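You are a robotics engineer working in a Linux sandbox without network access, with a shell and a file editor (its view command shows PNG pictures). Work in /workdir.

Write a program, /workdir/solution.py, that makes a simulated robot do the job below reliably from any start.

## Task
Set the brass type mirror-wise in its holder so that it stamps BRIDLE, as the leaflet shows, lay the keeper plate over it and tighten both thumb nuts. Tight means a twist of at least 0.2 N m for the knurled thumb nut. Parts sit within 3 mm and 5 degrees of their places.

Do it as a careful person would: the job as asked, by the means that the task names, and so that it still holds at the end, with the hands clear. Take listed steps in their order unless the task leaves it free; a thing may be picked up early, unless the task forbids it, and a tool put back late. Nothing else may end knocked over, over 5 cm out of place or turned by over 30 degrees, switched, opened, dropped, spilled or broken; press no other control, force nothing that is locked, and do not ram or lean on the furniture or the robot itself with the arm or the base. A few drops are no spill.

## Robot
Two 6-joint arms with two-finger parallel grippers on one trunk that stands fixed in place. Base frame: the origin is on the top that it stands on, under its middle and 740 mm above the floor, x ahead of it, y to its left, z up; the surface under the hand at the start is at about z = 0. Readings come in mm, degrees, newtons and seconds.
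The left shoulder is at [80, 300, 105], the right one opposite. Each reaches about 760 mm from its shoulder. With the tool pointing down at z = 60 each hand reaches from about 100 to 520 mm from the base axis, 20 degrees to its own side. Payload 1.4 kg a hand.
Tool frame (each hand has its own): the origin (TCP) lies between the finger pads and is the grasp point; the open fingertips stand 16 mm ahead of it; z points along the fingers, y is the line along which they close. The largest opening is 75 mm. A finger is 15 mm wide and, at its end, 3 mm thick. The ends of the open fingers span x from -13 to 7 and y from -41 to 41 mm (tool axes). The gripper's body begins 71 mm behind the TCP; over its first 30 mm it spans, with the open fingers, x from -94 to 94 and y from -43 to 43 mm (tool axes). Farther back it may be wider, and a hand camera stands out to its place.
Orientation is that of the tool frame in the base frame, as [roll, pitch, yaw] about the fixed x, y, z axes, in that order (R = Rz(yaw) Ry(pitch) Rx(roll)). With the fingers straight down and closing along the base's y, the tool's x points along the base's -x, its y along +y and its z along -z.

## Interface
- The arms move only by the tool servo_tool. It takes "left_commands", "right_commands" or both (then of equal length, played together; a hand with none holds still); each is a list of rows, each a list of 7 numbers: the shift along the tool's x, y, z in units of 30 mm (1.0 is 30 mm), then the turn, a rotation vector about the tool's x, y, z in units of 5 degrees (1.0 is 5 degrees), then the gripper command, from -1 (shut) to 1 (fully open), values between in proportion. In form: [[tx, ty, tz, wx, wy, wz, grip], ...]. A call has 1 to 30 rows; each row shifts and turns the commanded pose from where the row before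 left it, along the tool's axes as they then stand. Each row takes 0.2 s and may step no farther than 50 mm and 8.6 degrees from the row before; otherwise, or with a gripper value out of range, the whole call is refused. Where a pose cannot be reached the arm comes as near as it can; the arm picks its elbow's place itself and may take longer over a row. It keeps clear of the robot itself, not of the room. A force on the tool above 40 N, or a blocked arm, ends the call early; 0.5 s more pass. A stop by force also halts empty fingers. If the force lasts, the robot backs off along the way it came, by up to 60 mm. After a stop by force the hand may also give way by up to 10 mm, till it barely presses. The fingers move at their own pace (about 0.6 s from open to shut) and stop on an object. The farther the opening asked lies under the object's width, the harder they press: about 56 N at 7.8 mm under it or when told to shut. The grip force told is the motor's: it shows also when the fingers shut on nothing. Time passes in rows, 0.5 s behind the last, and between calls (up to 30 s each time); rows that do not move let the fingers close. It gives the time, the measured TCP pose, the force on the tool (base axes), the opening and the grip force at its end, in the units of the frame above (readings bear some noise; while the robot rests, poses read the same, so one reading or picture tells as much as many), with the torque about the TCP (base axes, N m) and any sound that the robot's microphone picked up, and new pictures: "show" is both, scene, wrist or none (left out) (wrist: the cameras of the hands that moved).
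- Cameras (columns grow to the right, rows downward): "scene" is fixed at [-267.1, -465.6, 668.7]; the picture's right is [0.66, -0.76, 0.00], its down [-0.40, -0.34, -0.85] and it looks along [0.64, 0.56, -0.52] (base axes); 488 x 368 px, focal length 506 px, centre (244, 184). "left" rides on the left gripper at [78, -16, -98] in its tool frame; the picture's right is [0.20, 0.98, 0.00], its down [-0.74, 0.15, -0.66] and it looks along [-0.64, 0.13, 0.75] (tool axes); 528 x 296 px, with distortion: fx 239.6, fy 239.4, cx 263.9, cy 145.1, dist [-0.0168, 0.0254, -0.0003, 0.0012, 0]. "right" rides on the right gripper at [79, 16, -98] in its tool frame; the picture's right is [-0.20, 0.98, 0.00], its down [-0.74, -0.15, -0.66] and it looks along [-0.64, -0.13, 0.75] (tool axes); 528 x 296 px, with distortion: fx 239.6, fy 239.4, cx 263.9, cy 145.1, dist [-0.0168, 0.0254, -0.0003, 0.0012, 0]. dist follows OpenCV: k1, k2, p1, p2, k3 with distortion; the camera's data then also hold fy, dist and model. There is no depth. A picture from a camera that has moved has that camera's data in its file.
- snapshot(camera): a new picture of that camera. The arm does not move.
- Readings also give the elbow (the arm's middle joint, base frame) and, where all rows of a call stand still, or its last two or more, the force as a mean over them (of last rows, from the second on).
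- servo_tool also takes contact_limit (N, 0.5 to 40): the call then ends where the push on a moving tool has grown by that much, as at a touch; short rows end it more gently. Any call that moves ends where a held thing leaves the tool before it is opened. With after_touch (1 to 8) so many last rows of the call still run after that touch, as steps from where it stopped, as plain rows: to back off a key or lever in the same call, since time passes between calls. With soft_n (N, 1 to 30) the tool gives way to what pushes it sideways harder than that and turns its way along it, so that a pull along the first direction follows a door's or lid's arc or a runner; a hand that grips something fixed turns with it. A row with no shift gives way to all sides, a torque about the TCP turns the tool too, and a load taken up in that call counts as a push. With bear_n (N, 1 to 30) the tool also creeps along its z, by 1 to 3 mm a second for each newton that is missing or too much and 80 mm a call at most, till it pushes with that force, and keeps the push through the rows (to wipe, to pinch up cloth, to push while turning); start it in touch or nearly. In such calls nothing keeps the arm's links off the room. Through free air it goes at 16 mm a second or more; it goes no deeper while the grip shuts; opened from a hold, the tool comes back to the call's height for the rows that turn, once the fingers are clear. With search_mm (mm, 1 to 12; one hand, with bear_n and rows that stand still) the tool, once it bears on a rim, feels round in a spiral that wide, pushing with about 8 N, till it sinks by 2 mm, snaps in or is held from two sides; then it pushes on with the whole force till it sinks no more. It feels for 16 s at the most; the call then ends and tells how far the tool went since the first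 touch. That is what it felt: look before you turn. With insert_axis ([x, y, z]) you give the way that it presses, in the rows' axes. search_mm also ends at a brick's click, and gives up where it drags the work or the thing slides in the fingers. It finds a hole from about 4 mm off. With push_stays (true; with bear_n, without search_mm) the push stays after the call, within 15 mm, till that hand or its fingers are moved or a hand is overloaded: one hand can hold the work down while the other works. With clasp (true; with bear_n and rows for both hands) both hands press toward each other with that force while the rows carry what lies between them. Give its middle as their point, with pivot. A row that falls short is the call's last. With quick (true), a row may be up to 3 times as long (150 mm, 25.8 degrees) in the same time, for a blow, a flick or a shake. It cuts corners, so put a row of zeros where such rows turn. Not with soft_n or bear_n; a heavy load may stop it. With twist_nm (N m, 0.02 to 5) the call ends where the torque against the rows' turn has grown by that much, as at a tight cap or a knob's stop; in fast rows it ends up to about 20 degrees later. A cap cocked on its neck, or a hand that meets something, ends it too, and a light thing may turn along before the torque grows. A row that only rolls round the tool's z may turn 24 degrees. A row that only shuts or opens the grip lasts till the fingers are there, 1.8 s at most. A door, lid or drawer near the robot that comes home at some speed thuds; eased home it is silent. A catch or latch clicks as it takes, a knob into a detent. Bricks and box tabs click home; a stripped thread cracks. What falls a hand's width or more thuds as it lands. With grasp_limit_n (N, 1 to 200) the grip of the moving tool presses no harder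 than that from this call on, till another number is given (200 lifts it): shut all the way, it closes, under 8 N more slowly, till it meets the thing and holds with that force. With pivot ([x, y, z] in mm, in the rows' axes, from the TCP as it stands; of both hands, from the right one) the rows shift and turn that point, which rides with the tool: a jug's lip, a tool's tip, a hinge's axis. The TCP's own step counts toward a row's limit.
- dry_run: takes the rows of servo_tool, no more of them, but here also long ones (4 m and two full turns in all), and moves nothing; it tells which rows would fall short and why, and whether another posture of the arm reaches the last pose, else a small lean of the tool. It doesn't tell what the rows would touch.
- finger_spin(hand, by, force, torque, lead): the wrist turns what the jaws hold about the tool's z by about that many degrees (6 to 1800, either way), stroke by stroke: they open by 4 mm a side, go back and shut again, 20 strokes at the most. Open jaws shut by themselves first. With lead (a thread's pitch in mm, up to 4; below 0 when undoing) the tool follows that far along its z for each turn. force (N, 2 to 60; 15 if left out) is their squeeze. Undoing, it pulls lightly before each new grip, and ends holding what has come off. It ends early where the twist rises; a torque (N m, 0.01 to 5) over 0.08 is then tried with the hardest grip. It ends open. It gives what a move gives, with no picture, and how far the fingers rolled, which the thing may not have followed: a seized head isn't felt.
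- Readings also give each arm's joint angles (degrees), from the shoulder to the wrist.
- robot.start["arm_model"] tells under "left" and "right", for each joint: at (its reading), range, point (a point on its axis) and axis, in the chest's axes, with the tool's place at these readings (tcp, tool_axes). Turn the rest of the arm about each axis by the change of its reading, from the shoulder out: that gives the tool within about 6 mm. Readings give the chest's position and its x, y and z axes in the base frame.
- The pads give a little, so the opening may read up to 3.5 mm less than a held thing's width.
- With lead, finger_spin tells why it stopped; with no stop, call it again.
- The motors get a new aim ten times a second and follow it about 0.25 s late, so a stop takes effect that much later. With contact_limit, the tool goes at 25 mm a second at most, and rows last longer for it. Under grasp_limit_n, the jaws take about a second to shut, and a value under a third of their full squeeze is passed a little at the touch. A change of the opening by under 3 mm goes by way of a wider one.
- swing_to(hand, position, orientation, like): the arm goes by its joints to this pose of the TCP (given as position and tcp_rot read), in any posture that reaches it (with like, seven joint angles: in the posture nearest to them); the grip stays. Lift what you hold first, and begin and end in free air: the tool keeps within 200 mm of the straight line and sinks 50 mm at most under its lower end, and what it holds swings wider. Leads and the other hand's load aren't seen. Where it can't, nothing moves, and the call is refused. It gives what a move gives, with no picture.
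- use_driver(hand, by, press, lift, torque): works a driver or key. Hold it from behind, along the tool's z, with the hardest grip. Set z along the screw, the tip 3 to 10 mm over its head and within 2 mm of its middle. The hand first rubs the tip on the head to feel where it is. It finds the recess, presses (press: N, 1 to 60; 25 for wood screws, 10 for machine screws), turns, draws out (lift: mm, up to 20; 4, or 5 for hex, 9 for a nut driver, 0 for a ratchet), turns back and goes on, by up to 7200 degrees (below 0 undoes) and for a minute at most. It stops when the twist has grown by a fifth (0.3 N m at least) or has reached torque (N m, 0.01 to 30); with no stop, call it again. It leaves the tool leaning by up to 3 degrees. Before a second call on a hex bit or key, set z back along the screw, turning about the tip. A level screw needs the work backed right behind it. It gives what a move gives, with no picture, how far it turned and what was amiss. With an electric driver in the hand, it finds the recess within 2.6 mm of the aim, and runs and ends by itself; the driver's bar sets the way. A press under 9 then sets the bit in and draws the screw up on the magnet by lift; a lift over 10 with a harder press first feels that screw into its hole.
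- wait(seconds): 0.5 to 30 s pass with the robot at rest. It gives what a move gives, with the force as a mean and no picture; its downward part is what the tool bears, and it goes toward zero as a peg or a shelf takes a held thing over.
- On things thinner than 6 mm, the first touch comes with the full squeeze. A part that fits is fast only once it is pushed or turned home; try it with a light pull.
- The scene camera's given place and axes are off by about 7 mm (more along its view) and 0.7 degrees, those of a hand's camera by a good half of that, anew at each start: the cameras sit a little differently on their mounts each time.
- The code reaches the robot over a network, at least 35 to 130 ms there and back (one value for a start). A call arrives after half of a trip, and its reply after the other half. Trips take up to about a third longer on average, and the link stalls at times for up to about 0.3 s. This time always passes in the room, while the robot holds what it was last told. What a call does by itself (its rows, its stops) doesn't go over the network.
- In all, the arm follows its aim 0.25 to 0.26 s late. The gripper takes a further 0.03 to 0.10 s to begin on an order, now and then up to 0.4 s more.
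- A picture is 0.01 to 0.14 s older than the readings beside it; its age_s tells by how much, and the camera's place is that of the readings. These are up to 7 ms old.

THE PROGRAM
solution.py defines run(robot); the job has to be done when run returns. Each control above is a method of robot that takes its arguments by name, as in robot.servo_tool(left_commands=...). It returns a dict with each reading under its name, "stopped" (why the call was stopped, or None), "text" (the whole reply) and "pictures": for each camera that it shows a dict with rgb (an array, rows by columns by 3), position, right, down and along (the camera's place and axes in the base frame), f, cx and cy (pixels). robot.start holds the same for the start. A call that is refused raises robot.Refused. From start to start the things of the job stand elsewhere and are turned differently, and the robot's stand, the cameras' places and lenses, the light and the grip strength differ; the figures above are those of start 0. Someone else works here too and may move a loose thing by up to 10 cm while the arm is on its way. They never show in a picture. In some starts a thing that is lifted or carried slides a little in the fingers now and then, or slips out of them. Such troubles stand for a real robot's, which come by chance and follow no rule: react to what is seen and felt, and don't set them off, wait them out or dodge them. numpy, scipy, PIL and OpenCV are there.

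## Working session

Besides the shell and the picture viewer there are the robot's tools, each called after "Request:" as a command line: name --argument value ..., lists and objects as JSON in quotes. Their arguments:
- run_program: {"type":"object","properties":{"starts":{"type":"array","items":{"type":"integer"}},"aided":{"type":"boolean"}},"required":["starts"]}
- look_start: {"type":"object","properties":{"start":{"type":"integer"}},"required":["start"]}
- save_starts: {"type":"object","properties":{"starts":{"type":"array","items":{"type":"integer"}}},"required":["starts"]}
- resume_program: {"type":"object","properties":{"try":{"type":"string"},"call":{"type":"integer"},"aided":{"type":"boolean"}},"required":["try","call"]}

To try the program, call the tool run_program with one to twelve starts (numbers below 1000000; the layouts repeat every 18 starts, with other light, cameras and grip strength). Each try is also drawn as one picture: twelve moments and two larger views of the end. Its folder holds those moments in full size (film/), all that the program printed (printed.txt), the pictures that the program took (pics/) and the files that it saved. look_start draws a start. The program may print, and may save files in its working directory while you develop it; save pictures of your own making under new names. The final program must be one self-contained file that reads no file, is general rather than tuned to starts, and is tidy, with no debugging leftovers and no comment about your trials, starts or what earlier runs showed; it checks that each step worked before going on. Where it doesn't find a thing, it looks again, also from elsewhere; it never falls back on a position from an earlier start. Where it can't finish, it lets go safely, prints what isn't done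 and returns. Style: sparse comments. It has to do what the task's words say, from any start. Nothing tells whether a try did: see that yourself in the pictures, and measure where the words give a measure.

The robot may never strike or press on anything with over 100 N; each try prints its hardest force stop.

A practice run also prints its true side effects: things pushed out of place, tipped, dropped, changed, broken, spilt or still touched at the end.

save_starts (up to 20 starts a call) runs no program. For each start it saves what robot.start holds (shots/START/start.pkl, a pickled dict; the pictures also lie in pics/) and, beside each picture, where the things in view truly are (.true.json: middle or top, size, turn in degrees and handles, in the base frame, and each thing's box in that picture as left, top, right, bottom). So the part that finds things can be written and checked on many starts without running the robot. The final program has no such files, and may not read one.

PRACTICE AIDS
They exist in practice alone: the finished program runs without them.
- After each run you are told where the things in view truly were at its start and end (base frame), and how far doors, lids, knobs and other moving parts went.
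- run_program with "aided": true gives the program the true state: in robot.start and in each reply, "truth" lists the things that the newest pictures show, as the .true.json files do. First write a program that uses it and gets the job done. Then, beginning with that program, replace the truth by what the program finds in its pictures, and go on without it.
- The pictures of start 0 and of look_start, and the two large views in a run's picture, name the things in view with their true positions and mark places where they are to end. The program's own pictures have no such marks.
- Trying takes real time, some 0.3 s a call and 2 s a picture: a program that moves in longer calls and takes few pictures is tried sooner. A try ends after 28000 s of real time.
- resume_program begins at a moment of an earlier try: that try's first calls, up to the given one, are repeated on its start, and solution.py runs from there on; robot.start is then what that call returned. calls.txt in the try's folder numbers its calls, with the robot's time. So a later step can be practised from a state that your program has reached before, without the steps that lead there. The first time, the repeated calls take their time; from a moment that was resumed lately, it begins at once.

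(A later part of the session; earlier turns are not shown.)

```bash
cd /workdir; ls; ls src dev runs; wc -l src/*.py dev/*.py
```

```text
dev
lay.py
pics
runs
shots
solution.py
src
start0
dev:
base.py
build.py
cams0.pkl
fit0.py
kin0.py
lib.py
mont.py
mp.py
rp.py
seed.pkl
t1.py
t10.py
t11.py
t12.py
t13.py
t14.py
t15.py
t2.py
t3.py
t4.py
t5.py
t6.py
t7.py
t8.py
t9.py
vis0.py
wrap.py
x1.py
x2.py
x3.py
x4.py
x5.py

runs:
002_start1
003_start0
004_start0
005_start0
006_start0
006_start1
007_start0
008_start0
009_start0
010_start0
011_start0
011_start2
012_start2
013_start0
013_start11
013_start5
014_start0
014_start1
014_start11
014_start5
015_start1
015_start12
015_start13
015_start16
015_start3
015_start7

src:
a_geom.py
b_shapes.py
c_vision.py
d_world.py
e_arm.py
f_job.py
g_steps.py
   182 src/a_geom.py
   195 src/b_shapes.py
   277 src/c_vision.py
   344 src/d_world.py
   253 src/e_arm.py
   292 src/f_job.py
   175 src/g_steps.py
    72 dev/base.py
     6 dev/build.py
   115 dev/fit0.py
    40 dev/kin0.py
    43 dev/lib.py
    13 dev/mont.py
     8 dev/mp.py
    23 dev/rp.py
    14 dev/t1.py
    13 dev/t10.py
    30 dev/t11.py
    11 dev/t12.py
    13 dev/t13.py
     6 dev/t14.py
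    11 dev/t15.py
    50 dev/t2.py
    19 dev/t3.py
    25 dev/t4.py
    18 dev/t5.py
    50 dev/t6.py
    10 dev/t7.py
    17 dev/t8.py
    23 dev/t9.py
    32 dev/vis0.py
   106 dev/wrap.py
    16 dev/x1.py
    23 dev/x2.py
    23 dev/x3.py
     9 dev/x4.py
    27 dev/x5.py
  2584 total
```

```bash
cd /workdir; cat src/a_geom.py src/b_shapes.py
```

```text
"""Sets the brass type mirror-wise in its holder, lays the keeper plate over it and tightens both thumb nuts.

The hand cameras fit models of the parts to their pictures. One Kalman filter keeps the parts' poses together with
each arm's kinematic errors, so the arms calibrate themselves as they work. Lengths are in mm, angles in degrees.
"""
import functools
import itertools

import cv2
import numpy as np
from scipy.spatial.transform import Rotation

WORD = 'BRIDLE'


class Setback(Exception):
    """A step did not work; the job takes stock and goes on."""


# ---------------------------------------------------------------- geometry

norm = np.linalg.norm
UP, DOWN = np.array([0, 0, 1.]), np.diag([-1., 1., -1.])


def rot(axis, angle):
    c, s = np.cos(np.radians(angle)), np.sin(np.radians(angle))
    i, j = {'x': (1, 2), 'y': (2, 0), 'z': (0, 1)}[axis]
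    R = np.eye(3)
    R[i, i], R[i, j], R[j, i], R[j, j] = c, -s, s, c
    return R


def pose(p=(0, 0, 0), R=np.eye(3)):
    T = np.eye(4)
    T[:3, :3], T[:3, 3] = R, p
    return T


def inv(T):
    return pose(-T[:3, :3].T @ T[:3, 3], T[:3, :3].T)


def carry(T, points):
    return np.asarray(points, float) @ T[:3, :3].T + T[:3, 3]


def turn(vector):
    return cv2.Rodrigues(np.radians(np.asarray(vector, float)))[0]


def turn_of(T):
    return np.degrees(Rotation.from_matrix(T[:3, :3]).as_rotvec())


def twist(d):
    return pose(d[:3], turn(d[3:]))


def twist_of(T):
    return np.r_[T[:3, 3], turn_of(T)]


def adjoint(T):
    R, A = T[:3, :3], np.zeros((6, 6))
    A[:3, :3], A[3:, 3:], A[:3, 3:] = R, R, np.radians(np.cross(T[:3, 3], R.T).T)
    return A


def shifted(T, by):
    return pose(T[:3, 3] + by, T[:3, :3])


def raised(T, dz):
    return shifted(T, (0, 0, dz))


def swung(T, R, centre):
    return pose(centre + R @ (T[:3, 3] - centre), R @ T[:3, :3])


def heading(T):
    return np.degrees(np.arctan2(T[1, 0], T[0, 0]))


def flat(x, y, z, yaw):
    return pose((x, y, z), rot('z', yaw))


def wrap(angle):
    return (angle + 180) % 360 - 180


def grid(*axes):
    return np.stack(np.meshgrid(*axes, indexing='ij'), -1).reshape(-1, len(axes)).astype(float)


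# ---------------------------------------------------------------- arm kinematics

Q_MIN = np.array([-148., -88, 2, -88, 2, -118])
Q_MAX = np.array([173., 118, 175, 88, 178, 118])
Q_HOME = np.array([0., 26, 75, 80, 90, 0])
Q_PARK = np.array([-25., -8, 102, 78, 90, 0])
SHOULDER, UPPER_ARM, FOREARM, WRIST = 20., 264., np.array([245., 0, 60]), np.array([0, 0, -74.])
TOOL_OFFSET = np.array([44., 0, 166.3])


def arm_base(side):
    return np.array([60., 300 * side, 105])


def links(q, side):
    """Elbow point, wrist frame and tool frame; side is 1 for the left arm and -1 for the right."""
    plane = rot('z', -side * q[0])
    elbow = arm_base(side) + plane @ ((SHOULDER, 0, 0) + rot('y', q[1])[:, 2] * UPPER_ARM)
    pitch = plane @ rot('y', q[1] + q[2] + q[3] - 180)
    wrist = elbow + plane @ rot('y', q[1] + q[2] - 90) @ FOREARM + pitch @ WRIST
    R = pitch @ rot('x', side * (q[4] - 90)) @ rot('z', side * q[5]) @ DOWN
    return elbow, pose(wrist, pitch), pose(wrist + R @ TOOL_OFFSET, R)


def forward(q, side):
    return links(q, side)[2]


def inverse(T, side):
    wrist = T[:3, 3] - T[:3, :3] @ TOOL_OFFSET - arm_base(side)
    azimuth = np.degrees(np.arctan2(wrist[1], wrist[0]))
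    M = rot('z', -azimuth) @ T[:3, :3] @ DOWN
    pitch, roll, spin = np.degrees([np.arctan2(M[0, 2], M[2, 2]), np.arcsin(np.clip(-M[1, 2], -1, 1)),
                                    np.arctan2(M[1, 0], M[1, 1])])
    tip = np.array([np.hypot(*wrist[:2]) - SHOULDER, 0, wrist[2]]) - rot('y', pitch) @ WRIST
    fore = norm(FOREARM)
    cosine = (tip @ tip - UPPER_ARM ** 2 - fore ** 2) / (2 * UPPER_ARM * fore)
    if abs(cosine) > 1:
        return None
    bend = np.arccos(cosine)
    q2 = np.degrees(np.arctan2(tip[0], tip[2]) - np.arctan2(fore * np.sin(bend), UPPER_ARM + fore * cosine))
    q3 = np.degrees(bend + np.arctan2(FOREARM[2], FOREARM[0]))
    return np.array([-side * azimuth, q2, q3, pitch + 180 - q2 - q3, 90 + side * roll, side * spin])


def in_range(q, margin):
    return q is not None and (q > Q_MIN + margin).all() and (q < Q_MAX - margin).all() and q[2] > 26 + margin


ARM_DOUBT = np.r_[1, 1, 1, 3, 3, 3, 5, 5, 5, .5, .5, 1, 1, .7, .7, 3, 3, 5, .35, .35, .35, .6, .6, .6, .2, .2, .2]
MOUNT, PLAY = slice(15, 21), slice(21, 27)


class Calibration:
    """An arm's errors: joint offsets, shift and tilt of its base, sag, the camera's mount, and local play."""

    def __init__(self, side, drawn_mount, errors):
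        self.side, self.drawn_mount, self.errors = side, drawn_mount, errors
        home, moved = (forward(Q_HOME + dq, side)[:3, 3] for dq in (0, errors[:6]))
        self.base = swung(pose(errors[6:9] + home - moved), turn((*errors[9:11], 0)), home)
        self.mount, self.play = drawn_mount @ twist(errors[MOUNT]), twist(errors[PLAY])

    def changed(self, by):
        return Calibration(self.side, self.drawn_mount, self.errors + by)

    def offsets(self, q):
        upper, fore, pitch, roll = np.sin(np.radians([q[1], q[1] + q[2] - 14, q[1:4].sum() - 180, q[4] - 90]))
        return self.errors[:6] + np.r_[0, self.errors[11:15] * (upper + fore / 2 - .9, fore - 1, pitch, roll), 0]

    def tool(self, q):
        return self.base @ forward(q + self.offsets(q), self.side) @ self.play

    def camera(self, q):
        return self.tool(q) @ self.mount

    def joints(self, T, margin=3.0):
        """The joint readings that put the true tool at T, or None."""
        q = inverse(inv(self.base) @ T @ inv(self.play), self.side)
        if q is not None:
            q = q - self.offsets(q - self.errors[:6])
        return q if in_range(q, margin) else None

    def camera_slopes(self, q):
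        back = inv(self.camera(q))
        return np.array([twist_of(back @ self.changed(.01 * d).camera(q)) / .01 for d in np.eye(len(self.errors))]).T
# ---------------------------------------------------------------- shapes of the parts

BOARD, BOARD_CENTRE, BOARD_SIZE = 9.0, np.array([0, 35]), np.array([400, 280])
POCKET_FLOOR, POCKET_RIM, PLATE_SEAT, STUD_TOP, TYPE_TOP = 10.0, 19.2, 19.8, 37.0, 44.0
PLATE_REST, PLATE_THICK, STUD_SPACING = 9.5, 8.0, 100.0
NUT_START, NUT_SEAT, PITCH = 34.0, 28.0, 1.0
LEAFLET_LEAN = 62


def line(a, b, step=2.0, trim=1.0):
    """Edge samples: rows of point and direction."""
    a, b = np.array(a, float), np.array(b, float)
    length = norm(b - a)
    n = max(1, round((length - 2 * trim) / step))
    along = trim + (np.arange(n) + .5) / n * (length - 2 * trim)
    return np.c_[a + np.outer(along / length, b - a), np.tile((b - a) / length, (n, 1))]


def frame(x, y, z, step=2.0, trim=1.0):
    corners = [(x, y, z), (-x, y, z), (-x, -y, z), (x, -y, z)]
    return [line(corners[i - 1], corners[i], step, trim) for i in range(4)]


def posts(x, y, z0, z1, step=2.0):
    return [line((a * x, b * y, z0), (a * x, b * y, z1), step) for a in (1, -1) for b in (1, -1)]


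def ring(x, z, radius, n):
    t = np.arange(n) * 2 * np.pi / n
    return np.c_[x + radius * np.cos(t), radius * np.sin(t), np.full(n, z), -np.sin(t), np.cos(t), np.zeros(n)]


def box(x, y, z0, z1, at=0.0):
    return (at - x, -y, z0), (at + x, y, z1)


def walls(outer, inner, z0, z1):
    (X, Y), (x, y) = outer, inner
    return [((x, -Y, z0), (X, Y, z1)), ((-X, -Y, z0), (-x, Y, z1)),
            ((-X, y, z0), (X, Y, z1)), ((-X, -Y, z0), (X, -y, z1))]


class Shape:
    """Edges to look for and boxes that fill the part; cylinders are (x, radius, bottom, top, with rims)."""

    def __init__(self, edges, boxes, cylinders=(), step=10):
        self.edges, self.boxes, self.cylinders = np.vstack(edges), np.array(boxes, float), cylinders
        self.lo, self.hi = self.boxes[:, 0].min(0), self.boxes[:, 1].max(0)
        self.centre = (self.lo + self.hi) / 2
        self.points = np.vstack([grid(*[np.linspace(a, b, 2 + int((b - a) // step)) for a, b in zip(*corners)])
                                 for corners in self.boxes])

    def outline(self, eye):
        rows = [self.edges]
        for x, radius, z0, z1, rims in self.cylinders:
            away = eye[:2] - (x, 0)
            spread = np.arccos(min(1, radius / (norm(away) + 1e-6)))
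            for t in np.arctan2(away[1], away[0]) + np.array([spread, -spread]):
                foot = (x + radius * np.cos(t), radius * np.sin(t))
                rows.append(line((*foot, z0), (*foot, z1)))
            if rims:
                near, far = (z0, z1) if eye[2] > z1 else (z1, z0)
                rim = ring(x, far, radius, 44)
                rim[((rim[:, :2] - (x, 0)) * (eye[:2] - rim[:, :2])).sum(1) > 0, 2] = near
                rows.append(rim)
        rows = np.vstack(rows)
        return rows[~self.hides(rows[:, :3], eye, -0.45)]

    def hides(self, points, eye, grow):
        ray = eye - points
        ray[np.abs(ray) < 1e-6] = 1e-6
        a = (self.boxes[:, None, 0] - grow - points) / ray
        b = (self.boxes[:, None, 1] + grow - points) / ray
        enter, leave = np.minimum(a, b).max(2), np.maximum(a, b).min(2)
        return ((leave > np.maximum(enter, 0)) & (enter < 1)).any(0)

    def distance(self, points):
        out = np.maximum(self.boxes[:, None, 0] - points, points - self.boxes[:, None, 1])
        return (norm(np.maximum(out, 0), axis=2) + np.minimum(out.max(2), 0)).min(0)


def bow(x, top, bottom, width):
    """A bowl that leaves the stem at top and comes back to it at bottom."""
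    t = np.linspace(0, np.pi, 13)
    arc = np.c_[x - width * np.sin(t), (top + bottom) / 2 + (top - bottom) / 2 * np.cos(t)]
    return [(5.8, top), *arc, (5.8, bottom)]


STEM = [(5.8, -7.2), (5.8, 7.2)]
STROKES = {
    'B': [STEM, bow(.5, 7.2, .4, 4.9), bow(-.5, .4, -7.2, 5.1)],
    'R': [STEM, bow(0, 7.2, -.5, 5), [(-.6, -1.2), (-5.5, -7)]],
    'I': [[(0, -7.2), (0, 7.2)], [(-2.9, 7.2), (2.9, 7.2)], [(-2.9, -7.2), (2.9, -7.2)]],
    'D': [STEM, bow(1, 7.2, -7.2, 6.7)],
    'L': [STEM, [(5.8, -7.2), (-5.7, -7.2)]],
    'E': [STEM, [(5.8, 7.2), (-5.7, 7.2)], [(5.8, 0), (-2.8, 0)], [(5.8, -7.2), (-5.7, -7.2)]],
    'H': [STEM, [(-5.8, -7.2), (-5.8, 7.2)], [(-5.8, 0), (5.8, 0)]],
    'P': [STEM, bow(-.5, 7.2, -1.2, 5.2)],
    'T': [[(0, -7.2), (0, 7.2)], [(-5.8, 7.2), (5.8, 7.2)]],
}
FACE_HEIGHT, FACE_PITCH = 33.7, 0.65
FACE_X, FACE_Y = np.arange(-13, 14) * FACE_PITCH, np.arange(-14, 15) * FACE_PITCH


def draw_letter(strokes):
    """The mirrored letter at 10 pixels a millimetre, centred on pixel 110."""
    image = np.zeros((221, 221), np.uint8)
    for stroke in strokes:
        for a, b in zip(np.array(stroke[:-1], float), np.array(stroke[1:], float)):
            d = (b - a) / norm(b - a) * 1.4
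            n, cap = np.array([-d[1], d[0]]), d if norm(b - a) > 3 else d / 3
            corners = np.array([a - cap + n, b + cap + n, b + cap - n, a - cap - n])
            cv2.fillConvexPoly(image, np.round(corners * 10 + 110).astype(np.int32), 1)
    return image


def letter_edges(image):
    rows = []
    for contour in cv2.findContours(image, cv2.RETR_LIST, cv2.CHAIN_APPROX_NONE)[0]:
        p = (contour[:, 0] - 110) / 10
        d = np.roll(p, -6, 0) - np.roll(p, 6, 0)
        keep = np.flatnonzero(norm(d, axis=1) > 1.15)[::20]
        rows += [(*p[i], FACE_HEIGHT, *(d[i] / norm(d[i])), 0) for i in keep]
    return np.array(rows)


def letter_template(image):
    soft = cv2.GaussianBlur(image.astype(np.float32), (0, 0), 6)
    return soft[np.ix_(np.round(FACE_Y * 10 + 110).astype(int), np.round(FACE_X * 10 + 110).astype(int))]


def block_shape(extra=()):
    x, y, shoulder, neck, face = 9.8, 15.8, 9.7, 10.8, 31.5
    edges = frame(x, y, 0) + frame(x, neck, face) + posts(x, neck, shoulder, face) + posts(x, y, 0, shoulder)
    for s in (1, -1):
        edges += [line((-x, s * y, shoulder), (x, s * y, shoulder))]
        edges += [line((a, s * neck, shoulder), (a, s * y, shoulder)) for a in (x, -x)]
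    return Shape(edges + list(extra), [box(10, 16, 0, 9.8), box(10, 11, 0, 31.6), box(7, 8, 0, 33.8)], step=12)


LETTERS = {name: draw_letter(strokes) for name, strokes in STROKES.items()}
TEMPLATES = {name: letter_template(image) for name, image in LETTERS.items()}
BLOCKS = {name: block_shape([letter_edges(image)]) for name, image in LETTERS.items()}
PLAIN_BLOCK = block_shape()
BLOCK_RESTS = [pose((*-(R @ PLAIN_BLOCK.centre)[:2], -(PLAIN_BLOCK.points @ R[2]).min()), R)
               for R in (np.eye(3), rot('y', 90), rot('x', 102.8), rot('x', 180))]
HOLDER = Shape(frame(118, 28.9, POCKET_RIM, 3) + frame(118, 28.9, 0, 4) + posts(118, 28.9, 0, POCKET_RIM)
               + frame(61.5, 16.75, POCKET_RIM, 3) + frame(61.5, 16.75, POCKET_FLOOR, 4),
               [box(118, 29, 0, POCKET_FLOOR)] + walls((118, 29), (61.5, 16.75), 0, POCKET_RIM)
               + [box(2.1, 2.1, 0, STUD_TOP, x) for x in (STUD_SPACING, -STUD_SPACING)],
               [(x, 2.8, POCKET_RIM + 1, STUD_TOP - 2, False) for x in (STUD_SPACING, -STUD_SPACING)], step=30)
PLATE = Shape(frame(115.75, 22.6, 7.9, 3, 6) + frame(115.75, 22.6, 0, 3, 6) + frame(62.3, 12.7, 7.9, 3)
              + frame(62.3, 12.7, 0, 3) + [ring(x, 7.9, 4.3, 14) for x in (STUD_SPACING, -STUD_SPACING)],
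              walls((116, 22.9), (62.3, 12.6), 0, PLATE_THICK), step=20)
RESTS = Shape([edge + (x, 0, 0, 0, 0, 0) for x in (80, -80) for z in (0, 9.8) for edge in frame(6, 30, z, 3)],
              [box(6, 30, 0, 9.8, x) for x in (80, -80)], step=20)
NUT = Shape([ring(0, 11.5, 3.1, 10)], [box(12.3, 4, 0, 11.6), box(4, 12.3, 0, 11.6), box(9.1, 9.1, 0, 11.6)],
            [(0, 13, 0, 11.5, True)], step=30)
LEAFLET = Shape([line((-210, 2, 0), (210, 2, 0), 6)] + [line((x, 2, 0), (x, 200, 0), 6) for x in (210, -210)],
                [((-210, 0, -130), (210, 297, 0))], step=500)
POLE = Shape([line((0, 0, 0), (0, 0, 9))], [box(50, 50, 0, 100), box(30, 30, 0, 600)], step=500)

# The hand in the tool frame. A finger's section at each z: its back edge in x and its thickness.
FINGERTIP = 16.0
FINGER = [(FINGERTIP, -7, 2.6), (8, -14, 4.1), (0, -21, 5.5), (-11, -30, 7.5), (-26, -43, 14), (-42, -62, 20.6),
          (-53, -94, 26), (-66, -94, 26)]


def finger_points(opening, side, sections):
    return np.array([(x, side * (opening / 2 + y), z) for z, back, thick in sections
                     for x in np.linspace(back, 7, 2 + int((7 - back) // (6 if z > -20 else 20))) for y in (0, thick)])


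@functools.lru_cache(None)
def hand_points(opening):
    z, back, thick = np.array(FINGER[::-1]).T
    sections = [(h, np.interp(h, z, back), np.interp(h, z, thick)) for h in (*range(16, -21, -4), -30, -42, -53)]
    return np.vstack([finger_points(opening, side, sections) for side in (1, -1)])


def arm_balls(q, side):
    """Balls (centre, radius) round the forearm, the wrist, the hand's body and its camera."""
    elbow, wrist, T = links(q, side)
    hand = [(-44, 0, -130), *grid((-64, -20), (-30, 30), (-85,)), (80, -16 * side, -98), (30, 0, -115)]
    return np.c_[np.r_[np.linspace(elbow, carry(wrist, -WRIST), 5)[:-1] + (0, 0, 20),
                       carry(wrist, [(0, 0, 0), (45, 0, 0), (35, 0, 45), -WRIST]), carry(T, hand)],
                 (55,) * 4 + (44,) * 4 + (42, 33, 33, 33, 33, 28, 25)]


def finger_shape(opening):
    rows = np.vstack([line((7, 2.63, 16), (7, 7.48, -10.8), 2.5), line((7, 7.48, -10.8), (7, 20.57, -42), 2.5, 3),
                      line((7, 0, 16), (-6.8, 0, 16)), line((-6.8, 0, 16), (-53.2, 2.5, -38), 4, 3),
                      line((7, 0, 16), (7, 2.63, 16), .8, .5)])
    rows[:, 1] += opening / 2
    return Shape([rows, rows * (1, -1, 1, 1, -1, 1)], [box(.1, .1, 0, .1)])
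```

```bash
cd /workdir; cat src/c_vision.py
```

```text
# ---------------------------------------------------------------- pictures

class Lens:
    def __init__(self, picture):
        self.size = np.array(picture['rgb'].shape[1::-1])
        self.f = np.array([picture['f'], picture.get('fy', picture['f'])])
        self.centre = np.array([picture['cx'], picture['cy']]) - .5
        self.dist = np.array(picture.get('dist', np.zeros(5)), float)

    def project(self, points):
        z = np.maximum(points[..., 2], 1)
        x, y = points[..., 0] / z, points[..., 1] / z
        r = np.minimum(x * x + y * y, 2)
        k1, k2, p1, p2, k3 = self.dist
        gain = 1 + r * (k1 + r * (k2 + r * k3))
        u = x * gain + 2 * p1 * x * y + p2 * (r + 2 * x * x)
        v = y * gain + 2 * p2 * x * y + p1 * (r + 2 * y * y)
        return np.clip(np.stack([u, v], -1) * self.f + self.centre, -5000, 5000)

    def ray(self, uv):
        K = np.array([[self.f[0], 0, self.centre[0]], [0, self.f[1], self.centre[1]], [0, 0, 1]])
        return np.r_[cv2.undistortPoints(np.array(uv, float).reshape(1, 1, 2), K, self.dist).ravel(), 1]

    def blank(self):
        return np.zeros(self.size[::-1], np.uint8)

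    def fill(self, mask, points):
        hull = cv2.convexHull(np.round(self.project(points)).astype(np.int32))
        return cv2.fillConvexPoly(mask, hull, 1)

    def silhouette(self, shape, M):
        mask = self.blank()
        for lo, hi in shape.boxes:
            points = carry(M, grid(*np.linspace(lo, hi, 2 + int(max(hi - lo) // 30)).T))
            points = points[points[:, 2] > .4 * norm(points, axis=1)]
            if len(points):
                self.fill(mask, points)
        return mask

    def hand_mask(self, mount, opening, margin):
        mask, to_camera = self.blank(), inv(mount)
        for side, sections in itertools.product((1, -1), (FINGER[:4], FINGER[3:])):
            self.fill(mask, carry(to_camera, finger_points(opening, side, sections)))
        self.fill(mask, carry(to_camera, grid((-94, 8), (-45, 45), (-69, -85))))
        self.fill(mask, carry(to_camera, grid((-94, -50), (-55, 55), (-62, -85))))
        return grown(mask, margin)

    def sees(self, points, mask, border=2):
        uv = self.project(points)
        inside = (points[..., 2] > 30) & (uv > border).all(-1) & (uv < self.size - 1 - border).all(-1)
        i = np.clip(np.round(uv), 0, self.size - 1).astype(int)
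        return inside & (mask[i[..., 1], i[..., 0]] == 0)


def grown(mask, pixels):
    return cv2.dilate(mask, cv2.getStructuringElement(cv2.MORPH_ELLIPSE, (2 * pixels + 1,) * 2))


def sample(image, uv):
    uv = uv.astype(np.float32)
    return cv2.remap(image, uv[..., 0], uv[..., 1], cv2.INTER_LINEAR, borderMode=cv2.BORDER_REPLICATE)


class View(Lens):
    """One picture, with its pixels sorted by colour against that of the board's wood."""

    def __init__(self, picture):
        super().__init__(picture)
        rgb = picture['rgb'].astype(np.float32)
        self.image = np.sqrt(rgb / 255 + .01)
        self.light = rgb[..., :2].mean(2)
        red, green, blue = np.moveaxis(cv2.GaussianBlur(rgb, (0, 0), .8) + 8, 2, 0)
        warmth, yellow = np.log(red / blue), np.log(green / blue)
        wood = (warmth > .3) & (warmth < 1) & (yellow > .6 * warmth)
        if wood.sum() < 2000:
            wood = green >= np.median(green)
        wood &= green >= np.percentile(green[wood], 50)
        warmth, yellow = warmth - np.median(warmth[wood]), yellow - np.median(yellow[wood])
        self.shade = green / np.median(green[wood])
        self.grey = warmth < -.2
        self.brass = (yellow > .27) & (warmth > .3)
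        self.wood = (np.abs(warmth - .03) < .2) & (yellow > -.12) & (self.shade > .45)
        self.mask = self.blank()
        self.tensors = {}

    def tensor(self, blur):
        if blur not in self.tensors:
            soft = cv2.GaussianBlur(self.image, (0, 0), .6)
            gx, gy = cv2.Sobel(soft, -1, 1, 0) / 8, cv2.Sobel(soft, -1, 0, 1) / 8
            t = np.dstack([(gx * gx).sum(2), (gx * gy).sum(2), (gy * gy).sum(2)])
            t /= (t[..., :1] + t[..., 2:] + .025 ** 2)
            self.tensors[blur] = cv2.GaussianBlur(t, (0, 0), blur)
        return self.tensors[blur]

    def edge_offsets(self, uv, normal, reach):
        """Distance along each normal to the likeliest edge, and how clear that edge is."""
        s = np.arange(-reach - 1, reach + 1.01, .25)
        tangent = normal[:, ::-1] * (1, -1)
        across = uv[:, None] + s[:, None] * normal[:, None]
        profile = sum(sample(self.image, across + k * tangent[:, None]) for k in (-1, 0, 1)) / 3
        slope, s = norm(profile[:, 6:] - profile[:, :-6], axis=2), s[4:-4]
        peak = (slope[:, 1:-1] >= slope[:, :-2]) & (slope[:, 1:-1] > slope[:, 2:])
        score = peak * np.minimum(slope[:, 1:-1], .25) * np.exp(-.5 * (s / (.6 * reach)) ** 2)
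        best, rows = score.argmax(1), np.arange(len(uv))
        a, b, c = (slope[rows, best + k] for k in range(3))
        fraction = np.clip(.5 * (a - c) / np.minimum(a - 2 * b + c, -1e-9), -1, 1)
        return s[best] + .25 * fraction, np.clip((b - .03) / .1, 0, 1) * (score.max(1) > 0)

    def face(self, M, xs=FACE_X, ys=FACE_Y):
        """A block's lettered face seen square on, and which of it is in sight."""
        x, y = np.meshgrid(xs, ys)
        points = carry(M, np.dstack([x, y, np.full_like(x, FACE_HEIGHT)]))
        return sample(self.light, self.project(points)), self.sees(points, self.mask)


class Fit:
    """Fits a shape's edges to a picture. M takes the shape to the camera; cov is M's prior, in the shape's frame."""

    def __init__(self, view, shape, M, cov, blockers=()):
        self.view, self.shape, self.prior, self.blockers = view, shape, M, blockers
        self.cov = cov + 1e-6 * np.eye(6)
        self.M, self.support, self.count = M, 0.0, 0

    def edges(self, M):
        """Visible samples: pixel, normal, and pixel motion for each freedom of the pose."""
        rows = self.shape.outline(inv(M)[:3, 3])
        points = carry(M, rows[:, :3])
        keep = self.view.sees(points, self.view.mask)
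        for shape, N in self.blockers:
            if keep.any():
                back = inv(N)
                keep[keep] = ~shape.hides(carry(back, points[keep]), back[:3, 3], .8)
        rows, points = rows[keep], points[keep]
        uv = self.view.project(points)
        tangent = self.view.project(points + .5 * rows[:, 3:] @ M[:3, :3].T) - uv
        length = norm(tangent, axis=1)
        normal = tangent[:, ::-1] * (-1, 1) / (length[:, None] + 1e-9)
        slope = np.zeros((len(uv), 2, 3))
        slope[:, 0, 0] = slope[:, 1, 1] = 1
        slope[:, :, 2] = -points[:, :2] / points[:, 2:]
        slope = slope * (self.view.f[0] / points[:, 2])[:, None, None] @ M[:3, :3]
        motion = np.concatenate([slope, np.radians(np.cross(rows[:, None, :3], slope))], 2)
        keep = length * points[:, 2] / self.view.f[0] > .12
        return uv[keep], normal[keep], motion[keep]

    def search(self, M, cov, seed):
        """Cross-entropy search for the pose whose edges best match the picture's."""
        rng = np.random.default_rng(seed)
        for _ in range(7):
            uv, normal, motion = self.edges(M)
            if len(uv) < 12:
                break
            some = rng.permutation(len(uv))[:160]
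            uv, normal, motion = uv[some], normal[some], motion[some]
            draws = rng.standard_normal((1200, 6)) @ np.linalg.cholesky(cov + 1e-6 * np.eye(6)).T
            moved = np.einsum('nij,hj->hni', motion, draws)
            spread = (moved * normal).sum(2).std()
            if spread < 1.0:
                break
            t = sample(self.view.tensor(3.0 if spread > 7 else 1.6 if spread > 3 else .8), uv + moved)
            nx, ny = normal.T
            score = ((t[..., 0] - t[..., 2]) * (nx * nx - ny * ny) + 4 * t[..., 1] * nx * ny).mean(1)
            best = draws[np.argsort(-score)[:14]]
            mean = np.average(best, 0, 1 / np.arange(1, 15))
            M, cov = M @ twist(mean), .7 * np.cov((best - mean).T) + .06 * cov
        return M

    def refine(self, M, reaches=(4, 3, 2, 2, 1.5, 1.5)):
        stiffness = np.linalg.inv(self.cov)
        self.support = self.count = 0
        for reach in reaches:
            uv, normal, motion = self.edges(M)
            if len(uv) < 12:
                self.support = self.count = 0
                return self
            offset, clear = self.view.edge_offsets(uv, normal, reach)
            J, away, step = np.einsum('ni,nij->nj', normal, motion), twist_of(inv(self.prior) @ M), np.zeros(6)
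            for _ in range(3):
                weight = clear / (1 + ((offset - J @ step) / (reach / 3)) ** 2)
                step = np.linalg.solve(J.T @ (J * weight[:, None]) + stiffness,
                                       J.T @ (weight * offset) - stiffness @ away)
            M, miss = M @ twist(step), offset - J @ step
            self.M, self.count = M, len(uv)
            self.support = np.mean(np.minimum(1, 2 * clear) * np.exp(-(miss / .9) ** 2))
            Q, self.A = np.linalg.qr(J * np.sqrt(weight)[:, None])
            self.b = Q.T @ (np.sqrt(weight) * miss)
        away = twist_of(inv(self.prior) @ M)
        self.surprise = away @ stiffness @ away
        return self

    def best(self, tries=2):
        """Refines from the prior and, unless that fits well, from searches round it; keeps the best outcome."""
        outcomes = []
        for seed in range(tries + 1):
            start = self.search(self.prior, self.cov, seed) if seed else self.prior
            if (seed == 0 or start is not self.prior) and self.refine(start).count:
                outcomes.append((self.support - .003 * min(self.surprise, 30), dict(vars(self))))
                if self.support > .85:
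                    break
        if outcomes:
            vars(self).update(max(outcomes, key=lambda outcome: outcome[0])[1])
        return self


def read_letter(view, M):
    """Match of each letter with a block's face, upright and upside down; empty if too little of it is in sight."""
    face, seen = view.face(M)
    if seen.mean() < .55 or inv(M)[2, 3] - FACE_HEIGHT < .5 * norm(M[:3, 3]):
        return {}
    face = face[seen] - face[seen].mean()
    scores = {}
    for name, template in TEMPLATES.items():
        for spin, t in ((0, template), (180, template[::-1, ::-1])):
            t = t[seen] - t[seen].mean()
            scores[name, spin] = face @ t / (norm(face) * norm(t) + 1e-6)
    return scores


def find_letter(view, M, span=20, yaws=range(0, 360, 10)):
    """Searches the plane round an upright block's pose for lettered faces: (score, letter, pose), best first."""
    half = round(span / FACE_PITCH)
    xs, ys = np.arange(-13 - half, 14 + half) * FACE_PITCH, np.arange(-14 - half, 15 + half) * FACE_PITCH
    best = {}
    for yaw in yaws:
        N = M @ pose(R=rot('z', yaw))
        face, seen = view.face(N, xs, ys)
        shape = TEMPLATES['B'].shape
        whole = cv2.matchTemplate(seen.astype(np.float32), np.ones(shape, np.float32), cv2.TM_CCORR) > .93 * np.prod(shape)
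        for name, template in TEMPLATES.items():
            match = cv2.matchTemplate(face, template, cv2.TM_CCOEFF_NORMED) * whole
            _, score, _, (i, j) = cv2.minMaxLoc(match)
            if score > best.get(name, (0,))[0]:
                best[name] = score, name, N @ pose(((i - half) * FACE_PITCH, (j - half) * FACE_PITCH, 0))
    return sorted(best.values(), key=lambda found: -found[0])


def outline_match(view, M, blob):
    """How well a block's brass sides cover a blob when laid over its middle, and the pixels they had to move."""
    brass, face = view.silhouette(PLAIN_BLOCK, M), view.blank()
    if inv(M)[2, 3] > FACE_HEIGHT:
        view.fill(face, carry(M, grid((-10, 10), (-11, 11), (32,))))
    rows, columns = np.nonzero(brass & ~face)
    if not len(rows):
        return 0, np.zeros(2)
    shift = np.round(np.mean(np.nonzero(blob), 1) - (rows.mean(), columns.mean())).astype(int)
    brass, counts = np.roll(brass, shift, (0, 1)) > 0, np.roll(face, shift, (0, 1)) == 0
    return (brass & blob & counts).sum() / ((brass | blob) & counts).sum(), shift[::-1]


def find_slab(view, camera, mask, height, inside, outside, yaws, cell=2.5):
    """Searches a level plane for grey patches inside and none outside, each (x0, x1, y0, y1): (score, pose)."""
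    xs, ys = np.arange(60, 720, cell), np.arange(-420, 640, cell)
    x, y = np.meshgrid(xs, ys)
    points = carry(inv(camera), np.dstack([x, y, np.full_like(x, height)]))
    seen = view.sees(points, mask) & (points[..., 2] < 520)
    vote = (2 * sample(view.grey.astype(np.float32), view.project(points)) - 1) * seen
    half = int(np.abs(outside).max() * 1.1 / cell)
    offsets = np.dstack(np.meshgrid(*[np.arange(-half, half + 1) * cell] * 2))
    best = 0.0, None
    for yaw in yaws:
        u, v = np.moveaxis(offsets @ rot('z', yaw)[:2, :2], 2, 0)
        kernel = np.zeros(u.shape, np.float32)
        for sign, patches in ((1, inside), (-1, outside)):
            for x0, x1, y0, y1 in patches:
                patch = (u >= x0) & (u <= x1) & (v >= y0) & (v <= y1)
                kernel += sign * patch / (2 * patch.sum() * len(patches))
        _, score, _, (i, j) = cv2.minMaxLoc(cv2.filter2D(vote.astype(np.float32), -1, kernel, borderType=cv2.BORDER_CONSTANT))
        if score > best[0]:
            best = score, flat(xs[i], ys[j], height, yaw)
    return best


def blobs(mask, least):
    n, labels, stats, centres = cv2.connectedComponentsWithStats(mask.astype(np.uint8))
    found = [(labels == i, stats[i, cv2.CC_STAT_AREA], centres[i]) for i in range(1, n)
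             if stats[i, cv2.CC_STAT_AREA] >= least]
    return sorted(found, key=lambda blob: -blob[1])
```

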